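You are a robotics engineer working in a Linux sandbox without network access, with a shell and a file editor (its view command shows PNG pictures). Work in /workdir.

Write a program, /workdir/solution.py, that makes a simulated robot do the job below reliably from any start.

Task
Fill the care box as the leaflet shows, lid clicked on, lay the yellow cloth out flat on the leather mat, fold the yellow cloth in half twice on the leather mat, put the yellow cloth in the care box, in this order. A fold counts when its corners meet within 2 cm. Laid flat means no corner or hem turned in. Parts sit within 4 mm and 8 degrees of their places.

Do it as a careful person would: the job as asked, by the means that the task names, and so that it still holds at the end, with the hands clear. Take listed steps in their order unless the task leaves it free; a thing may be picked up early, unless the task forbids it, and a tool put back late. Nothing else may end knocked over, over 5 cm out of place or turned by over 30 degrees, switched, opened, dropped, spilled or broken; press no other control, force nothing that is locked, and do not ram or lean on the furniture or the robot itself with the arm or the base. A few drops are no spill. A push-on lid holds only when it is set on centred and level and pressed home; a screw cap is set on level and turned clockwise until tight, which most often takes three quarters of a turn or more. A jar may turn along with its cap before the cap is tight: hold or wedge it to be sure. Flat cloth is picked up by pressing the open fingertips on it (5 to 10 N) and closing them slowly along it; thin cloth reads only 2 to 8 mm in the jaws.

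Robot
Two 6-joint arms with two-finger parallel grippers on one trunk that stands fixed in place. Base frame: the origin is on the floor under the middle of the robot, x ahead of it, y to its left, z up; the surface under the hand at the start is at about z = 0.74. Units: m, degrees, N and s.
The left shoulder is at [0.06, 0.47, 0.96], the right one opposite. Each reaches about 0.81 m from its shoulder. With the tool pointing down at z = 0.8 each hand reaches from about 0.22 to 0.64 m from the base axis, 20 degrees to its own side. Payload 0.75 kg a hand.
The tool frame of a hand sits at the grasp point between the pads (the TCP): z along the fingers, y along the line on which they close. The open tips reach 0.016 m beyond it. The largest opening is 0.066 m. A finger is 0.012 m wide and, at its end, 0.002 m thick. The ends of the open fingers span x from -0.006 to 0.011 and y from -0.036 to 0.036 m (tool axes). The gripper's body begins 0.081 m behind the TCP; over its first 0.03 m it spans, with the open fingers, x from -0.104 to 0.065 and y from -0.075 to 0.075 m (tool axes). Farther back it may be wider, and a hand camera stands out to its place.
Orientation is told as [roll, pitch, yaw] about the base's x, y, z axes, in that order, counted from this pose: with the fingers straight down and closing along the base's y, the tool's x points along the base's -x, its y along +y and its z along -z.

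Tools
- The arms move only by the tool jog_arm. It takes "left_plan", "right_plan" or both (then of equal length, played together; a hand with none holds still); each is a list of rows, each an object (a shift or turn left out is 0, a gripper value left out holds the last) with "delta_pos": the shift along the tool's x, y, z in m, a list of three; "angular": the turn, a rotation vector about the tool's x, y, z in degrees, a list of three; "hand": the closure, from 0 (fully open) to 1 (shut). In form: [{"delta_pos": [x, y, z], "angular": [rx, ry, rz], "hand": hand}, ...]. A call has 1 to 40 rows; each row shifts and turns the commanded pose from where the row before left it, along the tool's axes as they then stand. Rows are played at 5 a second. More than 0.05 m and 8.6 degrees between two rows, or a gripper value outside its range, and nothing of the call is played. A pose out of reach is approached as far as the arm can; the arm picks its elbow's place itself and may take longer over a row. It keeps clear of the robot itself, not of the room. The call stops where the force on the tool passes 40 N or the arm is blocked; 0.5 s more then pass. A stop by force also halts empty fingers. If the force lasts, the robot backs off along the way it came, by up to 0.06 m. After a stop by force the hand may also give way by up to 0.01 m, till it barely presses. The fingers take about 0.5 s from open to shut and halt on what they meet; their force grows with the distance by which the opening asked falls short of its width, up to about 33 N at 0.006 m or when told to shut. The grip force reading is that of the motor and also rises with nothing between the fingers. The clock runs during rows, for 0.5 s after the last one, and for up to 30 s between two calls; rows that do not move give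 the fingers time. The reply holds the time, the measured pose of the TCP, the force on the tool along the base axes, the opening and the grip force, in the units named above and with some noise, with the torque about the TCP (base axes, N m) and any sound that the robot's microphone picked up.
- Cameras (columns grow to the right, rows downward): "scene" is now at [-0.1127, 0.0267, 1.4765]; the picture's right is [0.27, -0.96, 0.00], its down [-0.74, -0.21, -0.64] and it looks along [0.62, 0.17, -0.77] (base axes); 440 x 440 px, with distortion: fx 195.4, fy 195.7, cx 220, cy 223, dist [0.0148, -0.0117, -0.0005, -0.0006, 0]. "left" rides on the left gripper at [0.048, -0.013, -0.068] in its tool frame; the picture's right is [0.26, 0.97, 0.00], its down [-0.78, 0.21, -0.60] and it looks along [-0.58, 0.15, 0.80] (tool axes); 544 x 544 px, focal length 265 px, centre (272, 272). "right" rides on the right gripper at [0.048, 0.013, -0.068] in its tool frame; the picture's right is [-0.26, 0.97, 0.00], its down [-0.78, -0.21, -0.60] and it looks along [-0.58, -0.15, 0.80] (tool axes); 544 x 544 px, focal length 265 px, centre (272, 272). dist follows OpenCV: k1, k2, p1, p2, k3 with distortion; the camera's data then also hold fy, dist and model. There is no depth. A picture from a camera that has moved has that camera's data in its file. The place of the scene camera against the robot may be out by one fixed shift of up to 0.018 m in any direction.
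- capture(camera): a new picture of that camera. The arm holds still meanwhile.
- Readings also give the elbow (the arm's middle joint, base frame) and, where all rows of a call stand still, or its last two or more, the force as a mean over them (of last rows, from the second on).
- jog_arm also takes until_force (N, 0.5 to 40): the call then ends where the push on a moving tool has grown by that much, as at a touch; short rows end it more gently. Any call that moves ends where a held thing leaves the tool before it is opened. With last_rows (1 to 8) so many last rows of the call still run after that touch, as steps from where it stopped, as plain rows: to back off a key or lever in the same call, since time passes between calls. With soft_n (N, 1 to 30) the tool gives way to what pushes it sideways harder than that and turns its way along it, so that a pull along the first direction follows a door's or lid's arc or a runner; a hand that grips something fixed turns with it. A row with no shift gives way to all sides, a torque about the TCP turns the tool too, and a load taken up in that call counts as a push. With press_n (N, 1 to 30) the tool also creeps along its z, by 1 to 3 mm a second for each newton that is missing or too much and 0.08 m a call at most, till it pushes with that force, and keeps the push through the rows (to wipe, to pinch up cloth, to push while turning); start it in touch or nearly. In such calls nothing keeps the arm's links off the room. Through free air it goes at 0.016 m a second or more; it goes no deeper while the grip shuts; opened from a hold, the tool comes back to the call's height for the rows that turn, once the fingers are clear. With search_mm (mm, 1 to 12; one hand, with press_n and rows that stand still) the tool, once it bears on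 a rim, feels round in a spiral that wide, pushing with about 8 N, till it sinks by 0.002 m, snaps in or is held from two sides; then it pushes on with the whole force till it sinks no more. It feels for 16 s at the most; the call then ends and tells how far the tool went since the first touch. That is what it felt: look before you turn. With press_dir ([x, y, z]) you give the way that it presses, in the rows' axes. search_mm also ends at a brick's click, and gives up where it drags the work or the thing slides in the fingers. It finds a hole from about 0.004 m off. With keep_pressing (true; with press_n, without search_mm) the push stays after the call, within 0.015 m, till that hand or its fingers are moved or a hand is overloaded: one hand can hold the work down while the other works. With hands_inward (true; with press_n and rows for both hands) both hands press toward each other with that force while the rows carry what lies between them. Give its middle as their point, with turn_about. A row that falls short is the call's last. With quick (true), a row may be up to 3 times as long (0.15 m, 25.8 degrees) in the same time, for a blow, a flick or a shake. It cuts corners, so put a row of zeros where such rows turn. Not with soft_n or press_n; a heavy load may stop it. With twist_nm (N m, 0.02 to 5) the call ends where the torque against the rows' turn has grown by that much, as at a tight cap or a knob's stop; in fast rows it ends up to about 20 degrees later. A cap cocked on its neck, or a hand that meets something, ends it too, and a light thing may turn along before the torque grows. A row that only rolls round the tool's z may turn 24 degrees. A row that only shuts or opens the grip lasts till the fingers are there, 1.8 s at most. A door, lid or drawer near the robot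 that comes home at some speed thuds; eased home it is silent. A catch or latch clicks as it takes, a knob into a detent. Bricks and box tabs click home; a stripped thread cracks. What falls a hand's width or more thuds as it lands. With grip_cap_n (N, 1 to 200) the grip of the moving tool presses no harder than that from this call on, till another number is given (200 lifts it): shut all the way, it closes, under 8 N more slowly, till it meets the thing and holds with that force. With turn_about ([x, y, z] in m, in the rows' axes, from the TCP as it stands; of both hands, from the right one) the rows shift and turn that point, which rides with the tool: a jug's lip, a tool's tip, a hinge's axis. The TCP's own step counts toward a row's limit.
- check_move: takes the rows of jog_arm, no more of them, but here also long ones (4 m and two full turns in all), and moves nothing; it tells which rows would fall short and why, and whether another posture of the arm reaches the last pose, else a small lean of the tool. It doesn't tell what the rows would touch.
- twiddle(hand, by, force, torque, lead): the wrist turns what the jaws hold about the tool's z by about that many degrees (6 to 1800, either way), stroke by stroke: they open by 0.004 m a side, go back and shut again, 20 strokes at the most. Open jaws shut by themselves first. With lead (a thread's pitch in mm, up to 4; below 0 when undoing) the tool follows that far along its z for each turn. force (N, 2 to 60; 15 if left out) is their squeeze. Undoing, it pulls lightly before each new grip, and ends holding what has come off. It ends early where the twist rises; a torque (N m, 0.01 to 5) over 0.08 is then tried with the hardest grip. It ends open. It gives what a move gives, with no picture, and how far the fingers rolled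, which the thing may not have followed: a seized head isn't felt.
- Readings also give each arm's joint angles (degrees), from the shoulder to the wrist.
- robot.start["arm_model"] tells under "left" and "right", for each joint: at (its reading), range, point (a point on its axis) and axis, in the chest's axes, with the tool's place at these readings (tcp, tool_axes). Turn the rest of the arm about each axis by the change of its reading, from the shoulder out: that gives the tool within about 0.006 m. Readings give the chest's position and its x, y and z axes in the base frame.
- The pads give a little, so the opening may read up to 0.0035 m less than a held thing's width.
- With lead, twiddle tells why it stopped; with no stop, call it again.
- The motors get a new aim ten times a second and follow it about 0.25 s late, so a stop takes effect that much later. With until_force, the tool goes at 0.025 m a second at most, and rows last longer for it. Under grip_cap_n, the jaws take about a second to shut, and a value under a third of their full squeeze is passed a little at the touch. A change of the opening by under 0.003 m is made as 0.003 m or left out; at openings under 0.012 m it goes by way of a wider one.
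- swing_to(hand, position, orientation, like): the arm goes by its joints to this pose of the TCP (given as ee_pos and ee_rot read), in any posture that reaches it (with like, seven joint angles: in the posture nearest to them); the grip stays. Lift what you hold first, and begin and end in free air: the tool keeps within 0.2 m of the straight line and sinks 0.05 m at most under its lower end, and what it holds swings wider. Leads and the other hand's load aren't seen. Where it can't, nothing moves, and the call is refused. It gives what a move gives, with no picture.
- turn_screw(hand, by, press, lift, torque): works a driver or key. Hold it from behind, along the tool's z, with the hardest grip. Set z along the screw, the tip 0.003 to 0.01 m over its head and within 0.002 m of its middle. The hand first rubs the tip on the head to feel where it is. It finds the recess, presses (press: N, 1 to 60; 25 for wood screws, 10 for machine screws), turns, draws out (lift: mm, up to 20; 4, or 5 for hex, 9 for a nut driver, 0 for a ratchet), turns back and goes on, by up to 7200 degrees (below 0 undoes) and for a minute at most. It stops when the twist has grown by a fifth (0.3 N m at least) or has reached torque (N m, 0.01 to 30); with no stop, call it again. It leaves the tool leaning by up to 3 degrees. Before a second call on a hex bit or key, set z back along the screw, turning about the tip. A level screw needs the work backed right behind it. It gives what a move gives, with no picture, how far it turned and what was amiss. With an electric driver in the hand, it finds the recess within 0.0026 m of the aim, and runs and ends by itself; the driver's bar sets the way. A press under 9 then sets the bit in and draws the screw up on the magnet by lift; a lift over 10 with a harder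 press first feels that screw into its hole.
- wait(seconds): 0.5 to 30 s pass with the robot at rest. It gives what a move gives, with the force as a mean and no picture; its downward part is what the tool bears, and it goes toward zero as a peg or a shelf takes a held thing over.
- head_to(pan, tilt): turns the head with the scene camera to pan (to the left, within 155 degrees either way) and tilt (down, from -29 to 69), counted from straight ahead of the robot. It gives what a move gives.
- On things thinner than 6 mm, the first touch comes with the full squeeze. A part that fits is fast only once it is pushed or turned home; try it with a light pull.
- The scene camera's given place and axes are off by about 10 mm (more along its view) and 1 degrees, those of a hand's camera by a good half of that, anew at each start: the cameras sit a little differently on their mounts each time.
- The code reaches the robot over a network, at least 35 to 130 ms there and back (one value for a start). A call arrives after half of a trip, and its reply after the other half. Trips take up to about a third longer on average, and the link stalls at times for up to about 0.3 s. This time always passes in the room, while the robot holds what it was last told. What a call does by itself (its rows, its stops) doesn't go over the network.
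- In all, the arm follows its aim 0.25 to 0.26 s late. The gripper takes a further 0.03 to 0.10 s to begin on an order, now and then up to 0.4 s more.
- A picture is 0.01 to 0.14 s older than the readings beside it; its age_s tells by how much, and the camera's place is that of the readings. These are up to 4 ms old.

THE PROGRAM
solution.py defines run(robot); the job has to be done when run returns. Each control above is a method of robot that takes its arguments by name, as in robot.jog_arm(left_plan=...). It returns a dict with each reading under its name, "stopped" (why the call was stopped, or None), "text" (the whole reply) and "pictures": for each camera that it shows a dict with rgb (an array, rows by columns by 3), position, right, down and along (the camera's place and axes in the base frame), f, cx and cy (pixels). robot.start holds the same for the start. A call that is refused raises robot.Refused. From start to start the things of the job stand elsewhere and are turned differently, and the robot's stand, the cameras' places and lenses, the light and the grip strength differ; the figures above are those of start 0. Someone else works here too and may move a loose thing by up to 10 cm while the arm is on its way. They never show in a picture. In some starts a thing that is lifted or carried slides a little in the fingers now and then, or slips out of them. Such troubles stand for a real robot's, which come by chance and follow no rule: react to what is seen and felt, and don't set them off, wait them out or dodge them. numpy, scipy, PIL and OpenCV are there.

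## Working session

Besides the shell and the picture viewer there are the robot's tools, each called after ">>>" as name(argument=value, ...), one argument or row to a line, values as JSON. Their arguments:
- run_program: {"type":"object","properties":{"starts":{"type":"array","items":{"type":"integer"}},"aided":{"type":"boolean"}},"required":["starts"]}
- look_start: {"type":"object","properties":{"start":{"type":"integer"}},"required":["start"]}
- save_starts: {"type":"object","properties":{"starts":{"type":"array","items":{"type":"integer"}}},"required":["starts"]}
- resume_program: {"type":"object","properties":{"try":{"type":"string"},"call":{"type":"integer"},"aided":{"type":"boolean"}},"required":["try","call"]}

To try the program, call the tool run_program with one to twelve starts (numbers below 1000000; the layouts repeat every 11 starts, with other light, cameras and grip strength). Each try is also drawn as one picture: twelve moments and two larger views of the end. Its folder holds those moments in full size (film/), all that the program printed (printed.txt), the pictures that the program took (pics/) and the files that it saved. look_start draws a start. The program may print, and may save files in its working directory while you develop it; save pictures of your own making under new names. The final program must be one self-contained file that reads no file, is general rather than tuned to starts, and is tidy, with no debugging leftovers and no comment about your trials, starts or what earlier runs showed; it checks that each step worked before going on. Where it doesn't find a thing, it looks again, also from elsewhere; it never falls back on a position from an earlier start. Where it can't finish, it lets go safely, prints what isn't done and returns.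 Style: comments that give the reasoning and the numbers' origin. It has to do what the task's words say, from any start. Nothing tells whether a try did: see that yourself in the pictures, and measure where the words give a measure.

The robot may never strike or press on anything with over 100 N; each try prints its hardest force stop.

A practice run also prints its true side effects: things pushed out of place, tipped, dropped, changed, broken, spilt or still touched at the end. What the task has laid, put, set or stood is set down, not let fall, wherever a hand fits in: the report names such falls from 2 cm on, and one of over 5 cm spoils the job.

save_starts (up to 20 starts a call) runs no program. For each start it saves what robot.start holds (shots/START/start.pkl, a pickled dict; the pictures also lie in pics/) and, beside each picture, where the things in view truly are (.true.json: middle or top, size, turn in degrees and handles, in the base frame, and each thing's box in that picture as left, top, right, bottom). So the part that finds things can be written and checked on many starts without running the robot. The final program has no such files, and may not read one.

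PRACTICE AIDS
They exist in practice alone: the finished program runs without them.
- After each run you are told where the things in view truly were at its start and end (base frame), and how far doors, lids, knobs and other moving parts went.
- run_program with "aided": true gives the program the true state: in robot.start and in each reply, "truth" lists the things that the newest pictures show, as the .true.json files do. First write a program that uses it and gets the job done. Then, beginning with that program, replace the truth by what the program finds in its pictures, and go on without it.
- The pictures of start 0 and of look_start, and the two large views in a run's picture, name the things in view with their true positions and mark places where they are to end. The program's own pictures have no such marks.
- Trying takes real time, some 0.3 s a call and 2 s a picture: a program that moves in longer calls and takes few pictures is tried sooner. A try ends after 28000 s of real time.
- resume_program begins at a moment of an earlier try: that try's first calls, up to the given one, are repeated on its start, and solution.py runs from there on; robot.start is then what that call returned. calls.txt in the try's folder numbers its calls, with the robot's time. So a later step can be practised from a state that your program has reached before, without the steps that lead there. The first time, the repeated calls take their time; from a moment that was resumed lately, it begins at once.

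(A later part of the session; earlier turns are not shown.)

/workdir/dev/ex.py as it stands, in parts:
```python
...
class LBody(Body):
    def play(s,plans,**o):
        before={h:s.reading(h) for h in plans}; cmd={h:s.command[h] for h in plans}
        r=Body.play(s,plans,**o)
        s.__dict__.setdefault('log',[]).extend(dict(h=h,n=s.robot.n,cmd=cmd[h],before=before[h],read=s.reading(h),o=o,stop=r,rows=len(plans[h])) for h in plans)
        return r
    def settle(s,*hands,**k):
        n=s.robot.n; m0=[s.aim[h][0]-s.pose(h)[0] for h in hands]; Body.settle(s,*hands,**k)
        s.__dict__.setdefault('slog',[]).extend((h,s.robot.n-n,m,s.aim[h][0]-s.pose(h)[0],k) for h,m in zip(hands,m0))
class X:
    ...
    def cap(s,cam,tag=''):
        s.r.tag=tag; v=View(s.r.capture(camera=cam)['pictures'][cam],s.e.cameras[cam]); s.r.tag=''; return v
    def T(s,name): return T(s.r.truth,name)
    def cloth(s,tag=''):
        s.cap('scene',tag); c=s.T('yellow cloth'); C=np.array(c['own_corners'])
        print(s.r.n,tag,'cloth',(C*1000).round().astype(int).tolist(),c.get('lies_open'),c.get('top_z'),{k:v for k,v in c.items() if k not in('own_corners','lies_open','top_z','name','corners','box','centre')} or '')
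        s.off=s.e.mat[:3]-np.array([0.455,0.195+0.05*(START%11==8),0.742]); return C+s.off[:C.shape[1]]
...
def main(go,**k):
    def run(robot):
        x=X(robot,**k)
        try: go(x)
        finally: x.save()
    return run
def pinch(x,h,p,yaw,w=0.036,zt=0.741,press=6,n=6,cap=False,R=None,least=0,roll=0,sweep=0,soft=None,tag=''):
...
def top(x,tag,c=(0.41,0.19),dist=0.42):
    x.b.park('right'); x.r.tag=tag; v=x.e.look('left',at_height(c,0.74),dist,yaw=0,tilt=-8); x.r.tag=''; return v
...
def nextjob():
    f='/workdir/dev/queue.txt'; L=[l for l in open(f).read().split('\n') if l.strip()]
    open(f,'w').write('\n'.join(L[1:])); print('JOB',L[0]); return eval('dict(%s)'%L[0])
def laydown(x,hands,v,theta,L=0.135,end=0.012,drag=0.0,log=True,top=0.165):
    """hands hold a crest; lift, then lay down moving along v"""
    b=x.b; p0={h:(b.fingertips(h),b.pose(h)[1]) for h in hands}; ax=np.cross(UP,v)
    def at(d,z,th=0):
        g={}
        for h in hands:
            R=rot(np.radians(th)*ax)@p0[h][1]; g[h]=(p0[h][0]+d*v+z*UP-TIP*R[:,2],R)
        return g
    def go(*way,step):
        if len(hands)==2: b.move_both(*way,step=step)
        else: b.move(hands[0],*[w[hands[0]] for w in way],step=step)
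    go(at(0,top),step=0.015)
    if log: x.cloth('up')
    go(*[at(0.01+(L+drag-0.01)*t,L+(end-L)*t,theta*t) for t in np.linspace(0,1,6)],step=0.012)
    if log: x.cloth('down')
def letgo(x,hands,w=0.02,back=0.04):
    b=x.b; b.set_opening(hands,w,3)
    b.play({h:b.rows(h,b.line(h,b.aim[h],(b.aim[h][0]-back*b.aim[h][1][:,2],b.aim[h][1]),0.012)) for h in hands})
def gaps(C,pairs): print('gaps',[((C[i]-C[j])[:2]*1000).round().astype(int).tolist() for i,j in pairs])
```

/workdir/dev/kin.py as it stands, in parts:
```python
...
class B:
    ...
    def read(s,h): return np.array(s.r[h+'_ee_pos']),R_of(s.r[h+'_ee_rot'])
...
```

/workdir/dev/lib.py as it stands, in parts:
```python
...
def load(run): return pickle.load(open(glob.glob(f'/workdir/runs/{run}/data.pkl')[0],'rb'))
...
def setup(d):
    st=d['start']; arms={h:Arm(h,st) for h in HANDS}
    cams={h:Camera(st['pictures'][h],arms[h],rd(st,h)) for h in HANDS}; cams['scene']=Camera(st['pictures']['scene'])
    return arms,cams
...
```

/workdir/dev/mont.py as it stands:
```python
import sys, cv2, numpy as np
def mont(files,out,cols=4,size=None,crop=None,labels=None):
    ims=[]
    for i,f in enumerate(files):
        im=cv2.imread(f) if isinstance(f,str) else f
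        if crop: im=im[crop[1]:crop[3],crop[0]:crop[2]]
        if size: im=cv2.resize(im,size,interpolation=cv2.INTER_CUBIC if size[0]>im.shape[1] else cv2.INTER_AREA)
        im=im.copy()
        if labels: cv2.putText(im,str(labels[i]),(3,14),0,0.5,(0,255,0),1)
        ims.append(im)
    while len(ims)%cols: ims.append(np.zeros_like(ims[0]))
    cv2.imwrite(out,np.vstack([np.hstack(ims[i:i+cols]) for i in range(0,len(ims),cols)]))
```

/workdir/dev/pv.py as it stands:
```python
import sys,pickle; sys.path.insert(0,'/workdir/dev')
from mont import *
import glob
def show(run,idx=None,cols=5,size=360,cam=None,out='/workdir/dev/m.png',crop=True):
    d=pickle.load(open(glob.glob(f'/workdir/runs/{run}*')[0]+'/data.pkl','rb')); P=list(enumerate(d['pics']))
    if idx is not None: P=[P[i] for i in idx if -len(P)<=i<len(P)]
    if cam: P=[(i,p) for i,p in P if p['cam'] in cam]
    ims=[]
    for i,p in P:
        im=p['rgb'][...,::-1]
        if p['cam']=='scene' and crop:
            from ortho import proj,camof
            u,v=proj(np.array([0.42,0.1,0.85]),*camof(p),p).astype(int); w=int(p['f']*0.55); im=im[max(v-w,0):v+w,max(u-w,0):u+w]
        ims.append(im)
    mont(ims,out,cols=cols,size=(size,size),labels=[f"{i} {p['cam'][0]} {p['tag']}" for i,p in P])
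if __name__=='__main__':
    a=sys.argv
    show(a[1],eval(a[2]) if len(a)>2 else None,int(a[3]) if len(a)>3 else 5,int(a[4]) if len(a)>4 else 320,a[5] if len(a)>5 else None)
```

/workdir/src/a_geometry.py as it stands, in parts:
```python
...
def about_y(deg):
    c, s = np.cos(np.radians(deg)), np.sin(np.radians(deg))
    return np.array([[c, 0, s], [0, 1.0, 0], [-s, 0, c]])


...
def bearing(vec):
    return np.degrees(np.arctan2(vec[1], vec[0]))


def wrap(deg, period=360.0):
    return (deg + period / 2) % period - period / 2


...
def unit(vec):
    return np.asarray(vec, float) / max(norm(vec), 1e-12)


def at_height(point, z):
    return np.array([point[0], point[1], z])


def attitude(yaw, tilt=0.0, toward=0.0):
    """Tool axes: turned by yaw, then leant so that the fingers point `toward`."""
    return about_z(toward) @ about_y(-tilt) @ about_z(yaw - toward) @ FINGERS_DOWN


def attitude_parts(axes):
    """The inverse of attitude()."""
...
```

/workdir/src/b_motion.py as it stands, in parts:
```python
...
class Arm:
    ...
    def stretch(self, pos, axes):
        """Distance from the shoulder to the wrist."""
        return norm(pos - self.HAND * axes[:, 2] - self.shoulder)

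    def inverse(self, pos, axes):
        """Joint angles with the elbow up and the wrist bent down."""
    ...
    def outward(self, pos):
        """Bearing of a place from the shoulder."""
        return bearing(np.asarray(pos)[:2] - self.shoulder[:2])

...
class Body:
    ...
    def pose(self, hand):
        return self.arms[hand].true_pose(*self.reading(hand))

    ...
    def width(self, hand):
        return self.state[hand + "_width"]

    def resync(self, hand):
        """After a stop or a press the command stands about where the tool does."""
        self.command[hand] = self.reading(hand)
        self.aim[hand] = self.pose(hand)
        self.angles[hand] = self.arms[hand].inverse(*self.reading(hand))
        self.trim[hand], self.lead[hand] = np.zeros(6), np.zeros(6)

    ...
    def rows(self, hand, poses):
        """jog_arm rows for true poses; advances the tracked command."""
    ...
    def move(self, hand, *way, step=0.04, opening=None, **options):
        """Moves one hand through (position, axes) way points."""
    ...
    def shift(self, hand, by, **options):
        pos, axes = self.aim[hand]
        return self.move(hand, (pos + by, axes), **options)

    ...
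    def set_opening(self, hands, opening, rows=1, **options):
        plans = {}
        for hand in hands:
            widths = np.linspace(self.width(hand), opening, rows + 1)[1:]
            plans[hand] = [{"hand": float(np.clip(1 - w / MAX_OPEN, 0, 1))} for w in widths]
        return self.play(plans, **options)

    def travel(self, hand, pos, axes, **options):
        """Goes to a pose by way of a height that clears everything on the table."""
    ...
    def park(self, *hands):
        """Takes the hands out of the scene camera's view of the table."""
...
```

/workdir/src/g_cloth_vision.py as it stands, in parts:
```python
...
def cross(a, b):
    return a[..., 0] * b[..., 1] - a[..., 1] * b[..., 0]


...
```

View /workdir/dev/m.png

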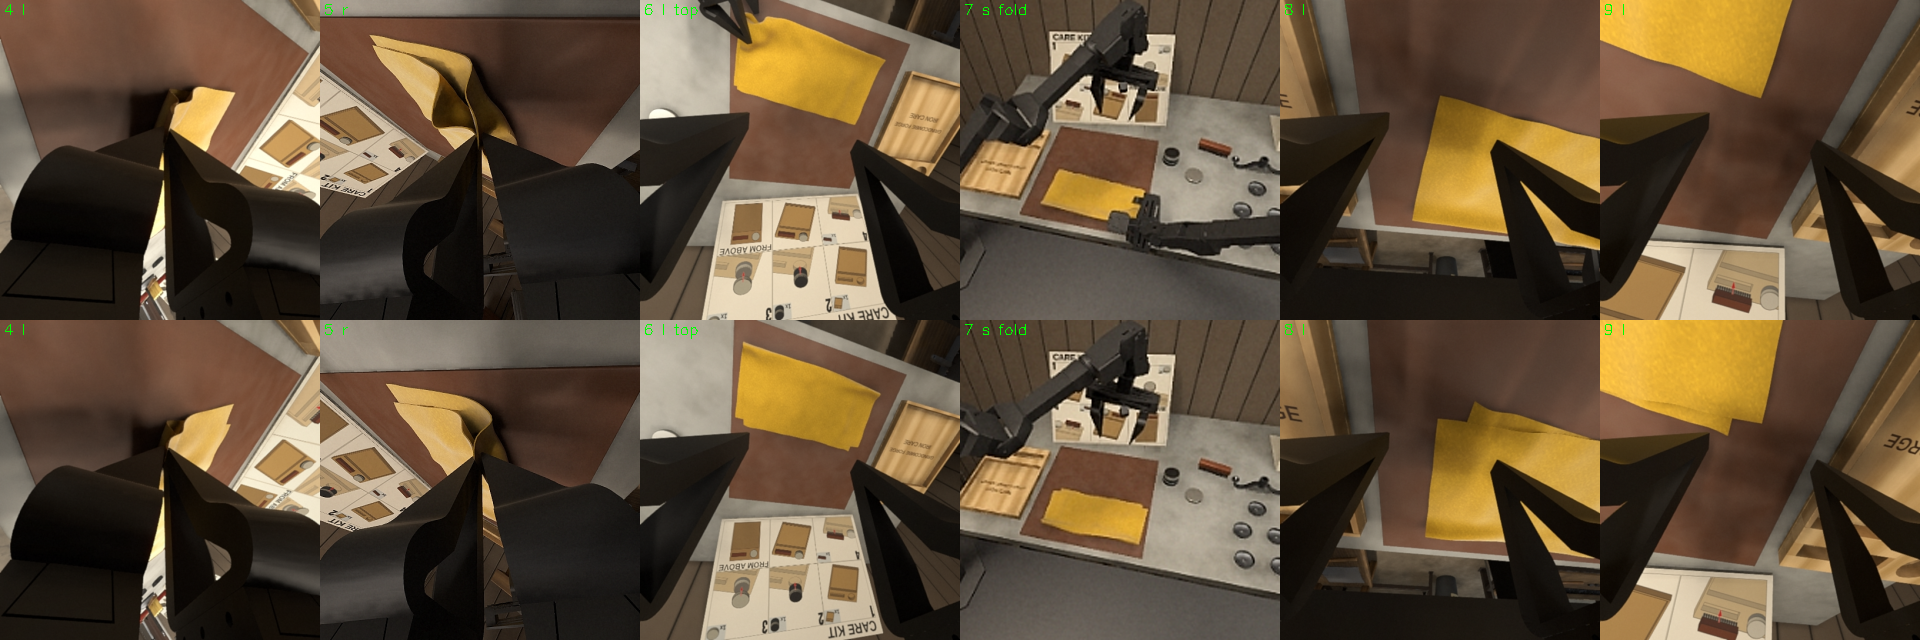

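```bash
cd /workdir/dev; cat > t_l.py <<'EOF'
from lib import *
d=load(sys.argv[1]); arms,_=setup(d)
for l in d['log']:
    if l['h']==sys.argv[2] and l['n']>=int(sys.argv[3]):
        print(l['n'],l['rows'],'cmd',l['cmd'][0],np.round(attitude_parts(l['cmd'][1])),'read',l['read'][0],np.round(attitude_parts(l['read'][1])),arms[l['h']].inverse(*l['read']).round(),l['stop'])
EOF
python3 t_l.py 028_start0 right 17; python3 t_l.py 028_start0 left 17 | head -5; python3 -c "
from lib import *
s=pickle.load(open('/workdir/shots/0/start.pkl','rb')); print(s['arm_model']['right'])"
```

```text
17 6 cmd [0.426 0.053 0.758] [90. 30. 84.] read [0.427 0.055 0.758] [91. 30. 84.] [ 50.  58.  58.  26.  41. -57.] None
19 12 cmd [0.43  0.055 0.944] [90. 31. 81.] read [0.428 0.051 0.909] [90. 28. 84.] [ 50.  46.  51.  18.  60. -46.] None
21 23 cmd [0.277 0.068 0.775] [105.  54.  40.] read [0.297 0.065 0.784] [103.  49.  42.] [ 74.  43.  95. -95.  24.  57.] None
25 3 cmd [0.277 0.068 0.775] [105.  54.  40.] read [0.296 0.063 0.781] [104.  49.  42.] [ 74.  44.  95. -96.  24.  58.] None
26 4 cmd [0.253 0.051 0.812] [104.  55.  40.] read [0.296 0.063 0.78 ] [103.  49.  41.] [ 74.  44.  95. -96.  24.  58.] None
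27 1 cmd [0.296 0.063 0.78 ] [103.  49.  41.] read [0.296 0.063 0.78 ] [104.  49.  42.] [ 74.  44.  95. -97.  24.  58.] None
28 20 cmd [ 0.333 -0.425  1.08 ] [  2.   3. -81.] read [0.296 0.062 0.78 ] [103.  49.  42.] [ 74.  44.  95. -97.  24.  58.] None
39 20 cmd [ 0.333 -0.425  1.08 ] [  2.   3. -81.] read [ 0.333 -0.427  1.082] [  3.   2. -79.] [ 10. -16. 102.  -2.  93.   8.] None
19 12 cmd [0.444 0.291 0.933] [-91.   2. -14.] read [0.44  0.293 0.915] [-91.   0.  71.] [ 25.  16.  96.  -0.  67. -66.] None
21 23 cmd [0.29  0.301 0.768] [-91.  44.  -4.] read [0.305 0.298 0.779] [-91.  39.  -4.] [  54.   17.  152. -118.   33.   78.] None
25 3 cmd [0.29  0.301 0.768] [-91.  44.  -4.] read [0.304 0.299 0.778] [-91.  39.  -4.] [  54.   17.  153. -119.   34.   79.] None
26 4 cmd [0.262 0.301 0.798] [-91.  44.  -4.] read [0.298 0.3   0.784] [-92.  39.  -4.] [  56.   16.  153. -115.   33.   76.] None
27 1 cmd [0.262 0.301 0.798] [-91.  44.  -4.] read [0.297 0.299 0.784] [-92.  39.  -4.] [  56.   16.  153. -115.   33.   76.] None
{'at': [-33.77, 1.84, 0.0, 88.01, -0.17, 91.88, -33.66], 'range': [[-175.0, 175.0], [-104.0, 70.0], [0.0, 0.0], [2.0, 178.0], [-175.0, 175.0], [-105.0, 126.0], [-175.0, 175.0]], 'point': [[0.06, -0.47, -0.048], [0.06, -0.47, 0.0], [0.06, -0.47, 0.0], [0.1175, -0.5084, 0.2979], [0.2837, -0.6196, 0.2985], [0.3669, -0.6752, 0.2988], [0.3641, -0.6737, 0.1941]], 'axis': [[0.0, 0.0, 1.0], [0.5558, 0.8313, 0.0], [0.0, 0.0, 0.0], [0.5558, 0.8313, 0.0], [0.8313, -0.5558, 0.0028], [0.5558, 0.8313, -0.003], [-0.0266, 0.0142, -0.9995]], 'slides': [False, False, False, False, False, False, False], 'tcp': [0.3616, -0.6723, 0.0991], 'tool_axes': [[-0.9997, 0.0025, 0.0258], [0.0029, 0.9999, 0.0142], [-0.0258, 0.0142, -0.9996]]}
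```

```bash
cd /workdir; python3 - <<'EOF'
s=open('dev/ex.py').read()
s=s.replace("def laydown(x,hands,v,theta,L=0.135,end=0.012,drag=0.0,log=True,top=0.165):","def laydown(x,hands,v,theta,L=0.135,end=0.012,drag=0.0,log=True,top=0.165,back=0,th0=0):")
s=s.replace("p0[h][0]+d*v+z*UP-TIP","p0[h][0]+(d-back*(z!=top or d!=0))*v+z*UP-TIP")
s=s.replace("go(*[at(0.01+(L+drag-0.01)*t,L+(end-L)*t,theta*t) for t in np.linspace(0,1,6)],step=0.012)","go(at(1e-6,top-0.005,th0),*[at(0.01+(L+drag-0.01)*t,L+(end-L)*t,th0+(theta-th0)*t) for t in np.linspace(0,1,6)],step=0.012)\n    print('lag',[((b.aim[h][0]-b.pose(h)[0])*1000).round().tolist() for h in hands],[b.width(h) for h in hands])")
open('dev/ex.py','w').write(s)
EOF
cat > solution.py <<'EOF'
import sys; sys.path.insert(0,'/workdir/dev')
from ex import *
def go(x):
    J=nextjob(); b,e=x.b,x.e; C=x.cloth('start')
    L,Rr=(C[0]+C[3])/2,(C[1]+C[2])/2; u=unit(at_height(L-Rr,0)); yaw=bearing(u); v=np.cross(UP,u); inn=J.get('inn',0.02); s=-J.get('bias',0)*v; w=J.get('w',0.05)
    ok=[pinch(x,'left',L-inn*u+s,yaw,w=w,press=7,zt=0.743),pinch(x,'right',Rr+inn*u+s,yaw,w=w,press=7,zt=0.743,least=J.get('least',30))]
    x.cloth('pinched')
    if not all(ok): return
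    laydown(x,HANDS,v,J['theta'],end=J.get('end',0.012),drag=J.get('drag',0),back=0.05,th0=20); x.cap('left'); x.cap('right')
    letgo(x,HANDS); b.set_opening(HANDS,0.066); top(x,'top',c=(0.42,0.17)); b.park(); C=x.cloth('fold'); gaps(C,[(0,3),(1,2)])
    L,Rr=(C[0]+C[3])/2,(C[1]+C[2])/2; u=unit(at_height(L-Rr,0)); v=np.cross(UP,u)
    if not pinch(x,'left',(L+Rr)/2+J.get('in2',0.07)*v,bearing(u)-90,w=J.get('w2',0.06),press=8,zt=0.745,cap=True): return
    x.cloth('pinched')
    laydown(x,['left'],u,45,end=0.016,back=0.07,th0=10); x.cap('left'); letgo(x,['left']);b.set_opening(HANDS,0.066); top(x,'top',c=(0.42,0.17)); b.park(); C=x.cloth('fold2'); gaps(C,[(0,3),(1,2),(0,1)])
run=main(go)
EOF
cat > dev/queue.txt <<'EOF'
theta=45,end=0.016,least=20
EOF
```

```text
(no output)
```

>>> resume_program(
  try="025_start0",
  call=190,
  aided=true,
)

```text
start 0: the program ran to its end; ended at 338 s after 56 calls; force stops 0; side effects: none; picture: runs/030_start0/film.png
truly, at the start (base frame, m): care box middle [0.435, 0.39, 0.753], turned -28.0 degrees; polish tin middle [0.567, -0.036, 0.759], turned -91.0 degrees; polish brush middle [0.638, -0.175, 0.757], turned 77.0 degrees; polish tin lid middle [0.513, -0.116, 0.745], turned -83.0 degrees; yellow cloth middle [0.389, -0.132, 0.758], its own corners [[0.358, -0.022, 0.741], [0.364, -0.124, 0.741], [0.49, -0.228, 0.741], [0.319, -0.151, 0.741]], 24% lying open; leather mat top [0.455, 0.195, 0.742], turned -90.0 degrees; care box top [0.418, 0.357, 0.747], turned -28.0 degrees; long candle arm middle [0.31, -0.595, 0.769], turned -90.0 degrees; candlestick foot middle [0.49, -0.595, 0.819], turned -90.0 degrees; drip pan middle [0.41, -0.355, 0.745], turned -90.0 degrees; drip pan middle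 [0.315, -0.355, 0.745], turned -90.0 degrees
truly, at the end (base frame, m): care box middle [0.452, 0.504, 0.751], turned -89.0 degrees; polish tin middle [0.567, -0.036, 0.759], turned -91.0 degrees; polish brush middle [0.638, -0.175, 0.757], turned 77.0 degrees; polish tin lid middle [0.513, -0.116, 0.745], turned -83.0 degrees; yellow cloth middle [0.416, 0.176, 0.757], its own corners [[0.45, 0.157, 0.743], [0.408, 0.084, 0.743], [0.38, 0.101, 0.743], [0.38, 0.127, 0.743]], 19% lying open; leather mat top [0.455, 0.195, 0.742], turned -90.0 degrees; care box top [0.415, 0.504, 0.745], turned -89.0 degrees; flat offcut middle [0.265, 0.752, 0.888], turned -173.0 degrees; drip pan middle [0.315, -0.355, 0.745], turned -90.0 degrees; drip pan middle [0.41, -0.355, 0.745], turned -90.0 degrees; long candle arm middle [0.31, -0.595, 0.769], turned -90.0 degrees; drip pan middle [0.315, -0.26, 0.745], turned -90.0 degrees; drip pan middle [0.41, -0.26, 0.745], turned -90.0 degrees; drip pan middle [0.5, -0.307, 0.745], turned -90.0 degrees; candlestick foot middle [0.49, -0.595, 0.819], turned -90.0 degrees; large forged hook middle [0.07, 0.73, 0.883], turned -172.0 degrees
JOB theta=45,end=0.016,least=20
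1 start cloth [[588, 316, 743], [575, 25, 743], [282, 29, 743], [299, 318, 746]] 0.97 0.75 
STOP 9 stopped in row 5 (left hand): the held thing left the tool; the commanded pose is now the measured one
10  l tilt 0 roll 0.2>0.9 [ 1 -1  1] F 11.2 W 0.002 16.2
18  r tilt 21 roll 0.2>0.5 [2 3 0] F 8.7 W 0.002 33.7
19 pinched cloth [[575, 319, 743], [555, 24, 743], [318, 20, 743], [314, 314, 746]] 0.85 0.765 
21 up cloth [[440, 323, 768], [427, 30, 766], [426, 16, 779], [439, 307, 766]] 0.12 0.913 
lag [[0.0, 0.0, 0.0], [0.0, 0.0, 0.0]] [0.002, 0.002]
23 down cloth [[484, 311, 743], [463, 30, 743], [454, 13, 743], [468, 298, 743]] 0.29 0.833 
34 fold cloth [[486, 311, 743], [463, 28, 743], [454, 12, 743], [466, 297, 743]] 0.34 0.768 
gaps [[20, 14], [9, 16]]
41  l tilt 0 roll 0.1>0.5 [ 0 -1 -2] F 13.4 W 0.0018 16.7
43 pinched cloth [[484, 311, 743], [438, 36, 743], [420, 26, 743], [458, 293, 743]] 0.33 0.776 
45 up cloth [[444, 189, 743], [426, 150, 751], [399, 167, 754], [401, 176, 757]] 0.13 0.917 
lag [[1.0, -2.0, 4.0]] [0.0018]
47 down cloth [[450, 157, 743], [408, 86, 743], [381, 103, 743], [381, 127, 743]] 0.19 0.783 
56 fold2 cloth [[450, 157, 743], [408, 84, 743], [380, 101, 743], [380, 127, 743]] 0.19 0.783 
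gaps [[70, 30], [28, -17], [42, 73]]
```

```bash
cd /workdir; python3 dev/pv.py 030_start0 'range(2,22)' 6 320
```

```text
(no output)
```

View /workdir/dev/m.png

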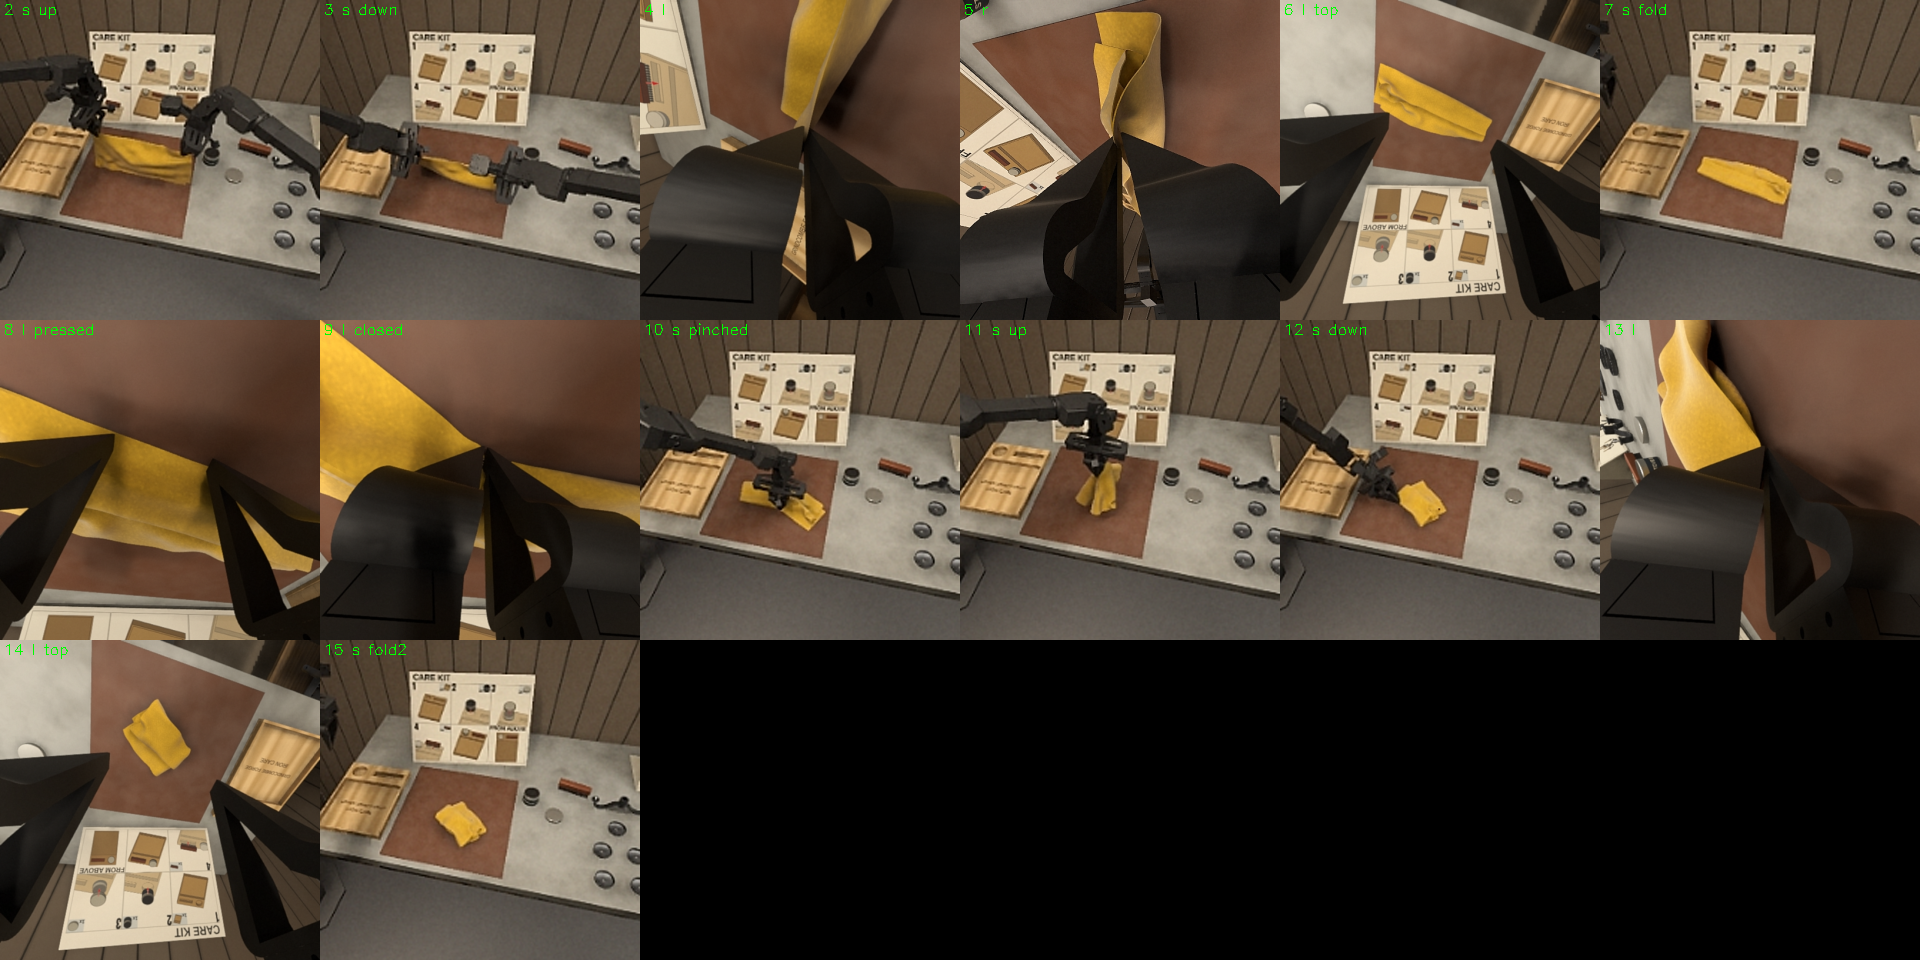

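```bash
cd /workdir/dev; python3 t_l.py 030_start0 right 20 | head -2; python3 t_l.py 030_start0 left 20 | head -2; cat > t_k.py <<'EOF'
from lib import *
s=pickle.load(open('/workdir/shots/0/start.pkl','rb')); arms={h:Arm(h,s) for h in HANDS}
for h,y,yaw,tl in(('left',0.3,-90,0),('left',0.3,90,0),('right',0.05,90,21),('right',0.05,90,30)):
    print(h,yaw,tl)
    for x,z,th in((.44,.91,0),(.49,.9,20),(.45,.84,30),(.4,.79,38),(.355,.76,45)):
        R=about_y(-th)@attitude(yaw,tl,90); p=np.array([x,y,z])-TIP*R[:,2]
        print('  ',arms[h].inverse(p,R).round(),round(arms[h].stretch(p,R),3))
EOF
python3 t_k.py
```

```text
20 12 cmd [0.432 0.057 0.927] [89. 21. 80.] read [0.43  0.053 0.905] [89. 19. 82.] [ 52.  56.  31.  10.  76. -38.] None
22 22 cmd [0.329 0.068 0.776] [101.  51.  29.] read [0.4  0.06 0.83] [98. 39. 34.] [ 63.  45.  74. -36.  32.  -9.] None
20 12 cmd [0.447 0.298 0.933] [ 89.   3. -14.] read [0.442 0.299 0.915] [89.  1. -6.] [ 24.  16.  97.  -0.  66. 114.] None
22 22 cmd [0.343 0.304 0.767] [89. 45. -4.] read [0.419 0.298 0.835] [89. 32. -6.] [ 33.  11. 131. -60.  16. 176.] None
left -90 0
   [ 24.  15.  96.  -0.  69. -66.] 0.448
   [ 26.  13. 104. -12.  46. -57.] 0.42
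   [ 31.  12. 124. -41.  23. -24.] 0.336
   [  39.   16.  139. -104.   24.   48.] 0.268
   [  50.   24.  147. -122.   40.   80.] 0.227
left 90 0
   [ 24.  15.  96.  -0.  69. 114.] 0.448
   [ 26.  13. 104. -12.  46. 123.] 0.42
   [ 31.  12. 124. -41.  23. 156.] 0.336
   [  39.   16.  139. -104.   24. -132.] 0.268
   [  50.   24.  147. -122.   40. -100.] 0.227
right 90 21
   [ 49.  58.  23.  14.  83. -41.] 0.603
   [ 51.  51.  41.  -1.  59. -43.] 0.586
   [ 57.  44.  69. -20.  34. -25.] 0.532
   [ 64.  45.  83. -57.  26.  13.] 0.493
   [ 71.  47.  89. -84.  31.  44.] 0.472
right 90 30
   [ 47.  47.  47.  22.  65. -49.] 0.577
   [ 48.  45.  55.   9.  45. -51.] 0.563
   [ 54.  42.  77. -10.  21. -36.] 0.509
   [ 61.  43.  90. -81.  13.  36.] 0.47
   [  68.   46.   96. -112.   25.   70.] 0.448
```

```bash
cd /workdir; sed -i "s/L-inn\*u+s,yaw,w=w/L-inn*u+s,yaw-180,w=w/" solution.py; cat > dev/queue.txt <<'EOF'
theta=45,end=0.016,least=24
EOF
```

```text
(no output)
```

>>> resume_program(
  try="025_start0",
  call=190,
  aided=true,
)

```text
start 0: the program ran to its end; ended at 330 s after 57 calls; force stops 0; side effects: none; picture: runs/031_start0/film.png
truly, at the start (base frame, m): care box middle [0.435, 0.39, 0.753], turned -28.0 degrees; polish tin middle [0.567, -0.036, 0.759], turned -91.0 degrees; polish brush middle [0.638, -0.175, 0.757], turned 77.0 degrees; polish tin lid middle [0.513, -0.116, 0.745], turned -83.0 degrees; yellow cloth middle [0.389, -0.132, 0.758], its own corners [[0.358, -0.022, 0.741], [0.364, -0.124, 0.741], [0.49, -0.228, 0.741], [0.319, -0.151, 0.741]], 24% lying open; leather mat top [0.455, 0.195, 0.742], turned -90.0 degrees; care box top [0.418, 0.357, 0.747], turned -28.0 degrees; long candle arm middle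 [0.31, -0.595, 0.769], turned -90.0 degrees; candlestick foot middle [0.49, -0.595, 0.819], turned -90.0 degrees; drip pan middle [0.41, -0.355, 0.745], turned -90.0 degrees; drip pan middle [0.315, -0.355, 0.745], turned -90.0 degrees
truly, at the end (base frame, m): care box middle [0.452, 0.504, 0.751], turned -89.0 degrees; polish tin middle [0.567, -0.036, 0.759], turned -91.0 degrees; polish brush middle [0.638, -0.175, 0.757], turned 77.0 degrees; polish tin lid middle [0.513, -0.116, 0.745], turned -83.0 degrees; yellow cloth middle [0.4, 0.162, 0.757], its own corners [[0.435, 0.138, 0.744], [0.456, 0.101, 0.75], [0.411, 0.057, 0.743], [0.409, 0.21, 0.743]], 24% lying open; leather mat top [0.455, 0.195, 0.742], turned -90.0 degrees; care box top [0.415, 0.504, 0.745], turned -89.0 degrees; drip pan middle [0.315, -0.355, 0.745], turned -90.0 degrees; flat offcut middle [0.265, 0.752, 0.888], turned -173.0 degrees; drip pan middle [0.41, -0.355, 0.745], turned -90.0 degrees; long candle arm middle [0.31, -0.595, 0.769], turned -90.0 degrees; drip pan middle [0.315, -0.26, 0.745], turned -90.0 degrees; drip pan middle [0.41, -0.26, 0.745], turned -90.0 degrees; drip pan middle [0.5, -0.307, 0.745], turned -90.0 degrees; candlestick foot middle [0.49, -0.595, 0.819], turned -90.0 degrees; short candle arm middle [0.585, -0.32, 0.767], turned -90.0 degrees
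JOB theta=45,end=0.016,least=24
1 start cloth [[588, 316, 743], [575, 25, 743], [282, 29, 743], [299, 318, 746]] 0.97 0.75 
9  l tilt 0 roll -0.4>-0.3 [1 0 1] F 11.5 W 0.0018 33.5
17  r tilt 24 roll 0.6>0.9 [5 3 0] F 8.2 W 0.002 29.2
18 pinched cloth [[574, 320, 743], [552, 27, 743], [317, 20, 743], [314, 314, 747]] 0.85 0.769 
20 up cloth [[439, 321, 766], [460, 37, 769], [436, 19, 780], [438, 308, 766]] 0.13 0.913 
lag [[-0.0, -0.0, 3.0], [2.0, 3.0, 7.0]] [0.0018, 0.002]
22 down cloth [[493, 317, 743], [469, 25, 743], [446, 11, 742], [490, 301, 743]] 0.48 0.767 
33 fold cloth [[493, 317, 743], [469, 25, 743], [446, 11, 742], [490, 301, 743]] 0.49 0.769 
gaps [[3, 16], [23, 14]]
42  l tilt 0 roll 0.3>0.2 [ 2 -1 -1] F 13.9 W 0.011 29.5
44 pinched cloth [[490, 294, 743], [467, 40, 743], [444, 26, 743], [488, 280, 743]] 0.43 0.784 
46 up cloth [[450, 162, 748], [456, 129, 776], [405, 93, 743], [445, 237, 743]] 0.18 0.912 
lag [[2.0, 1.0, 5.0]] [0.0097]
48 down cloth [[435, 138, 744], [457, 103, 752], [411, 57, 743], [409, 210, 743]] 0.24 0.79 
57 fold2 cloth [[435, 138, 744], [456, 101, 750], [411, 57, 743], [409, 210, 743]] 0.24 0.791 
gaps [[26, -72], [45, 44], [-21, 37]]
```

```bash
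cd /workdir; python3 dev/pv.py 031_start0 'range(4,22)' 6 320
```

```text
(no output)
```

View /workdir/dev/m.png

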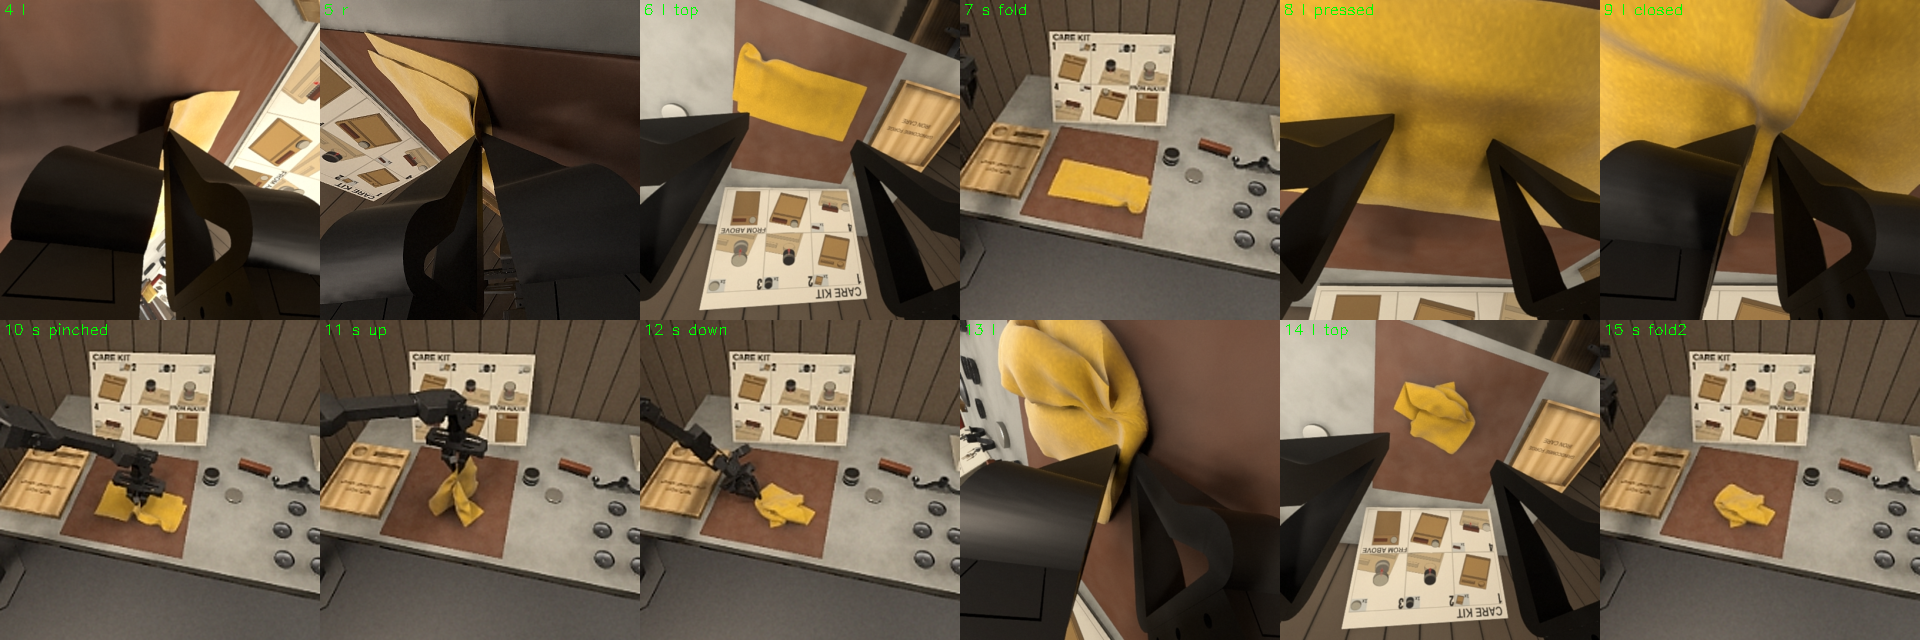

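```bash
cd /workdir; cat >> dev/ex.py <<'EOF'
def scoop(x,h,p,d,lean=45,w=0.025,run=0.035,before=0.012,press=5,zt=0.742,flip=False,cap=True):
    """lower finger slides on the mat along d, starting `before` ahead of edge point p"""
    b=x.b; d=unit(at_height(d,0)); out=b.arms[h].outward(p); yaw=out+wrap(bearing(d)+90-out,180)+180*flip
    R=attitude(yaw,lean,bearing(d)); s=-np.sign(R[2,1])
    off=np.array([0.004,s*(w/2+0.002),TIP]); pos=at_height(p,zt)-before*d-R@off
    b.travel(h,pos+0.03*UP,R,opening=w); b.move(h,(pos+0.008*UP,R),step=0.02); b.settle(h,within=0.002,tries=2); b.move(h,(pos+0.001*UP,R),step=0.01)
    o=dict(press_n=press,press_dir=(R.T@-UP).tolist()); n=int(run/0.004)
    b.play({h:[{}]*3+[{'delta_pos':(R.T@d*run/n).tolist()}]*n},**o)
    a,A=b.pose(h); print('scoop',((a+A@off-at_height(p,zt))*1000).round(),b.state[h+'_wrist_force'])
    if cap: x.cap(h,'scooped')
    n=4; b.play({h:[{'hand':float(1-w*(1-k/n)/MAX_OPEN),'delta_pos':[0,s*w/2/n*0.9,0]} for k in range(1,n+1)]+[{}]}); print('W',b.width(h)); b.resync(h)
EOF
cat > solution.py <<'EOF'
import sys; sys.path.insert(0,'/workdir/dev')
from ex import *
def go(x):
    J=nextjob(); b,e=x.b,x.e; C=x.cloth('start'); D=C[3]; u=unit(at_height(C[3]-C[2],0)); v=np.cross(UP,u); w=J.get('w',0.05)
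    if J['t']==1: pinch(x,'left',D+(w/2+0.009)*v-0.012*u,bearing(u)-180,w=w,press=J.get('p',8),zt=0.745,cap=True)
    if J['t']==2: pinch(x,'left',D+0.012*v-(w/2+0.009)*u,bearing(u)-90,w=w,press=J.get('p',8),zt=0.745,cap=True)
    if J['t']==3: scoop(x,'left',C[0]+0.03*v,-u)
    x.cloth('pinched'); b.shift('left',0.06*UP,step=0.01); x.cloth('up'); x.cap('left'); print(b.width('left'))
    b.shift('left',-0.055*UP,step=0.01); letgo(x,['left'],0.05); x.cap('left'); b.park(); x.cloth('end')
run=main(go)
EOF
cat > dev/queue.txt <<'EOF'
t=1
t=2
t=3
EOF
```

```text
(no output)
```

>>> resume_program(
  try="028_start0",
  call=229,
  aided=true,
)

```text
start 0: the program ran to its end; ended at 345 s after 21 calls; force stops 0; side effects: none; picture: runs/032_start0/film.png
truly, at the start (base frame, m): care box middle [0.435, 0.39, 0.753], turned -28.0 degrees; polish tin middle [0.567, -0.036, 0.759], turned -91.0 degrees; polish brush middle [0.638, -0.175, 0.757], turned 77.0 degrees; polish tin lid middle [0.513, -0.116, 0.745], turned -83.0 degrees; yellow cloth middle [0.389, -0.132, 0.758], its own corners [[0.358, -0.022, 0.741], [0.364, -0.124, 0.741], [0.49, -0.228, 0.741], [0.319, -0.151, 0.741]], 24% lying open; leather mat top [0.455, 0.195, 0.742], turned -90.0 degrees; care box top [0.418, 0.357, 0.747], turned -28.0 degrees; long candle arm middle [0.31, -0.595, 0.769], turned -90.0 degrees; candlestick foot middle [0.49, -0.595, 0.819], turned -90.0 degrees; drip pan middle [0.41, -0.355, 0.745], turned -90.0 degrees; drip pan middle [0.315, -0.355, 0.745], turned -90.0 degrees
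truly, at the end (base frame, m): care box middle [0.452, 0.504, 0.751], turned -89.0 degrees; polish tin middle [0.567, -0.036, 0.759], turned -91.0 degrees; polish brush middle [0.638, -0.175, 0.757], turned 77.0 degrees; polish tin lid middle [0.513, -0.116, 0.745], turned -83.0 degrees; yellow cloth middle [0.372, 0.179, 0.745], its own corners [[0.43, 0.317, 0.743], [0.427, 0.035, 0.743], [0.41, 0.021, 0.743], [0.468, 0.305, 0.743]], 49% lying open; leather mat top [0.455, 0.195, 0.742], turned -90.0 degrees; care box top [0.415, 0.504, 0.745], turned -89.0 degrees; flat offcut middle [0.265, 0.752, 0.888], turned -173.0 degrees; drip pan middle [0.315, -0.355, 0.745], turned -90.0 degrees; drip pan middle [0.41, -0.355, 0.745], turned -90.0 degrees; long candle arm middle [0.31, -0.595, 0.769], turned -90.0 degrees; drip pan middle [0.315, -0.26, 0.745], turned -90.0 degrees; drip pan middle [0.41, -0.26, 0.745], turned -90.0 degrees; drip pan middle [0.5, -0.307, 0.745], turned -90.0 degrees; candlestick foot middle [0.49, -0.595, 0.819], turned -90.0 degrees; large forged hook middle [0.07, 0.73, 0.883], turned -172.0 degrees
JOB t=1
1 start cloth [[448, 316, 743], [419, 28, 743], [413, 21, 743], [439, 310, 743]] 0.49 0.773 
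10  l tilt 0 roll -0.1>-0.1 [ 0  0 -1] F 10.6 W 0.002 28.0
12 pinched cloth [[432, 317, 745], [418, 28, 743], [412, 21, 743], [436, 310, 743]] 0.47 0.773 
14 up cloth [[404, 322, 766], [431, 39, 743], [412, 23, 743], [444, 310, 743]] 0.45 0.808 
0.0018
21 end cloth [[430, 317, 743], [427, 35, 743], [410, 21, 743], [468, 305, 743]] 0.49 0.77
```

>>> resume_program(
  try="028_start0",
  call=229,
  aided=true,
)

```text
start 0: the program ran to its end; ended at 361 s after 21 calls; force stops 0; side effects: none; picture: runs/033_start0/film.png
truly, at the start (base frame, m): care box middle [0.435, 0.39, 0.753], turned -28.0 degrees; polish tin middle [0.567, -0.036, 0.759], turned -91.0 degrees; polish brush middle [0.638, -0.175, 0.757], turned 77.0 degrees; polish tin lid middle [0.513, -0.116, 0.745], turned -83.0 degrees; yellow cloth middle [0.389, -0.132, 0.758], its own corners [[0.358, -0.022, 0.741], [0.364, -0.124, 0.741], [0.49, -0.228, 0.741], [0.319, -0.151, 0.741]], 24% lying open; leather mat top [0.455, 0.195, 0.742], turned -90.0 degrees; care box top [0.418, 0.357, 0.747], turned -28.0 degrees; long candle arm middle [0.31, -0.595, 0.769], turned -90.0 degrees; candlestick foot middle [0.49, -0.595, 0.819], turned -90.0 degrees; drip pan middle [0.41, -0.355, 0.745], turned -90.0 degrees; drip pan middle [0.315, -0.355, 0.745], turned -90.0 degrees
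truly, at the end (base frame, m): care box middle [0.452, 0.504, 0.751], turned -89.0 degrees; polish tin middle [0.567, -0.036, 0.759], turned -91.0 degrees; polish brush middle [0.638, -0.175, 0.757], turned 77.0 degrees; polish tin lid middle [0.513, -0.116, 0.745], turned -83.0 degrees; yellow cloth middle [0.37, 0.191, 0.746], its own corners [[0.452, 0.32, 0.743], [0.433, 0.054, 0.743], [0.422, 0.041, 0.743], [0.446, 0.307, 0.743]], 47% lying open; leather mat top [0.455, 0.195, 0.742], turned -90.0 degrees; care box top [0.415, 0.504, 0.745], turned -89.0 degrees; flat offcut middle [0.265, 0.752, 0.888], turned -173.0 degrees; drip pan middle [0.315, -0.355, 0.745], turned -90.0 degrees; drip pan middle [0.41, -0.355, 0.745], turned -90.0 degrees; long candle arm middle [0.31, -0.595, 0.769], turned -90.0 degrees; drip pan middle [0.315, -0.26, 0.745], turned -90.0 degrees; drip pan middle [0.41, -0.26, 0.745], turned -90.0 degrees; drip pan middle [0.5, -0.307, 0.745], turned -90.0 degrees; candlestick foot middle [0.49, -0.595, 0.819], turned -90.0 degrees; large forged hook middle [0.07, 0.73, 0.883], turned -172.0 degrees
JOB t=2
1 start cloth [[448, 316, 743], [419, 28, 743], [413, 21, 743], [439, 310, 743]] 0.49 0.773 
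10  l tilt 0 roll 0.2>0.1 [ 2 -1 -1] F 13.8 W 0.0065 4.7
12 pinched cloth [[447, 296, 743], [430, 44, 743], [419, 33, 743], [438, 289, 742]] 0.45 0.772 
14 up cloth [[441, 289, 781], [436, 61, 743], [424, 48, 743], [432, 290, 780]] 0.42 0.812 
0.0025
21 end cloth [[452, 320, 743], [433, 54, 743], [422, 41, 743], [446, 307, 743]] 0.47 0.772
```

>>> resume_program(
  try="028_start0",
  call=229,
  aided=true,
)

```text
start 0: the program ran to its end; ended at 342 s after 19 calls; force stops 0; side effects: none; picture: runs/034_start0/film.png
truly, at the start (base frame, m): care box middle [0.435, 0.39, 0.753], turned -28.0 degrees; polish tin middle [0.567, -0.036, 0.759], turned -91.0 degrees; polish brush middle [0.638, -0.175, 0.757], turned 77.0 degrees; polish tin lid middle [0.513, -0.116, 0.745], turned -83.0 degrees; yellow cloth middle [0.389, -0.132, 0.758], its own corners [[0.358, -0.022, 0.741], [0.364, -0.124, 0.741], [0.49, -0.228, 0.741], [0.319, -0.151, 0.741]], 24% lying open; leather mat top [0.455, 0.195, 0.742], turned -90.0 degrees; care box top [0.418, 0.357, 0.747], turned -28.0 degrees; long candle arm middle [0.31, -0.595, 0.769], turned -90.0 degrees; candlestick foot middle [0.49, -0.595, 0.819], turned -90.0 degrees; drip pan middle [0.41, -0.355, 0.745], turned -90.0 degrees; drip pan middle [0.315, -0.355, 0.745], turned -90.0 degrees
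truly, at the end (base frame, m): care box middle [0.452, 0.503, 0.751], turned -89.0 degrees; polish tin middle [0.567, -0.036, 0.759], turned -91.0 degrees; polish brush middle [0.638, -0.175, 0.757], turned 77.0 degrees; polish tin lid middle [0.513, -0.116, 0.745], turned -83.0 degrees; yellow cloth middle [0.366, 0.187, 0.746], its own corners [[0.446, 0.327, 0.757], [0.423, 0.042, 0.743], [0.416, 0.035, 0.743], [0.429, 0.308, 0.742]], 49% lying open; leather mat top [0.455, 0.195, 0.742], turned -90.0 degrees; care box top [0.415, 0.503, 0.745], turned -89.0 degrees; flat offcut middle [0.265, 0.752, 0.888], turned -173.0 degrees; drip pan middle [0.315, -0.355, 0.745], turned -90.0 degrees; drip pan middle [0.41, -0.355, 0.745], turned -90.0 degrees; long candle arm middle [0.31, -0.595, 0.769], turned -90.0 degrees; drip pan middle [0.315, -0.26, 0.745], turned -90.0 degrees; drip pan middle [0.41, -0.26, 0.745], turned -90.0 degrees; drip pan middle [0.5, -0.307, 0.745], turned -90.0 degrees; candlestick foot middle [0.49, -0.595, 0.819], turned -90.0 degrees; large forged hook middle [0.07, 0.73, 0.883], turned -172.0 degrees
JOB t=3
1 start cloth [[448, 316, 743], [419, 28, 743], [413, 21, 743], [439, 310, 743]] 0.49 0.773 
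scoop [ -2. -22.   1.] [-2.7, 1.5, 2.8]
W 0.002
10 pinched cloth [[444, 308, 772], [419, 28, 743], [413, 21, 743], [430, 292, 742]] 0.48 0.773 
12 up cloth [[443, 314, 822], [423, 42, 743], [416, 35, 743], [431, 295, 790]] 0.45 0.822 
0.002
19 end cloth [[446, 327, 757], [423, 42, 743], [416, 35, 743], [429, 308, 742]] 0.49 0.772
```

```bash
cd /workdir; cat > dev/pm.py <<'EOF'
import sys,cv2,numpy as np; sys.path.insert(0,'/workdir/dev')
from pv import show
a=sys.argv; rows=[]
for r in a[1].split(','):
    show(r,eval(a[2]),int(a[3]),int(a[4]),a[5] if len(a)>5 else None); rows.append(cv2.imread('/workdir/dev/m.png'))
W=max(r.shape[1] for r in rows); cv2.imwrite('/workdir/dev/m.png',np.vstack([np.pad(r,((0,0),(0,W-r.shape[1]),(0,0))) for r in rows]))
EOF
python3 dev/pm.py 032,033,034 'range(20)' 4 340 left
```

```text
(no output)
```

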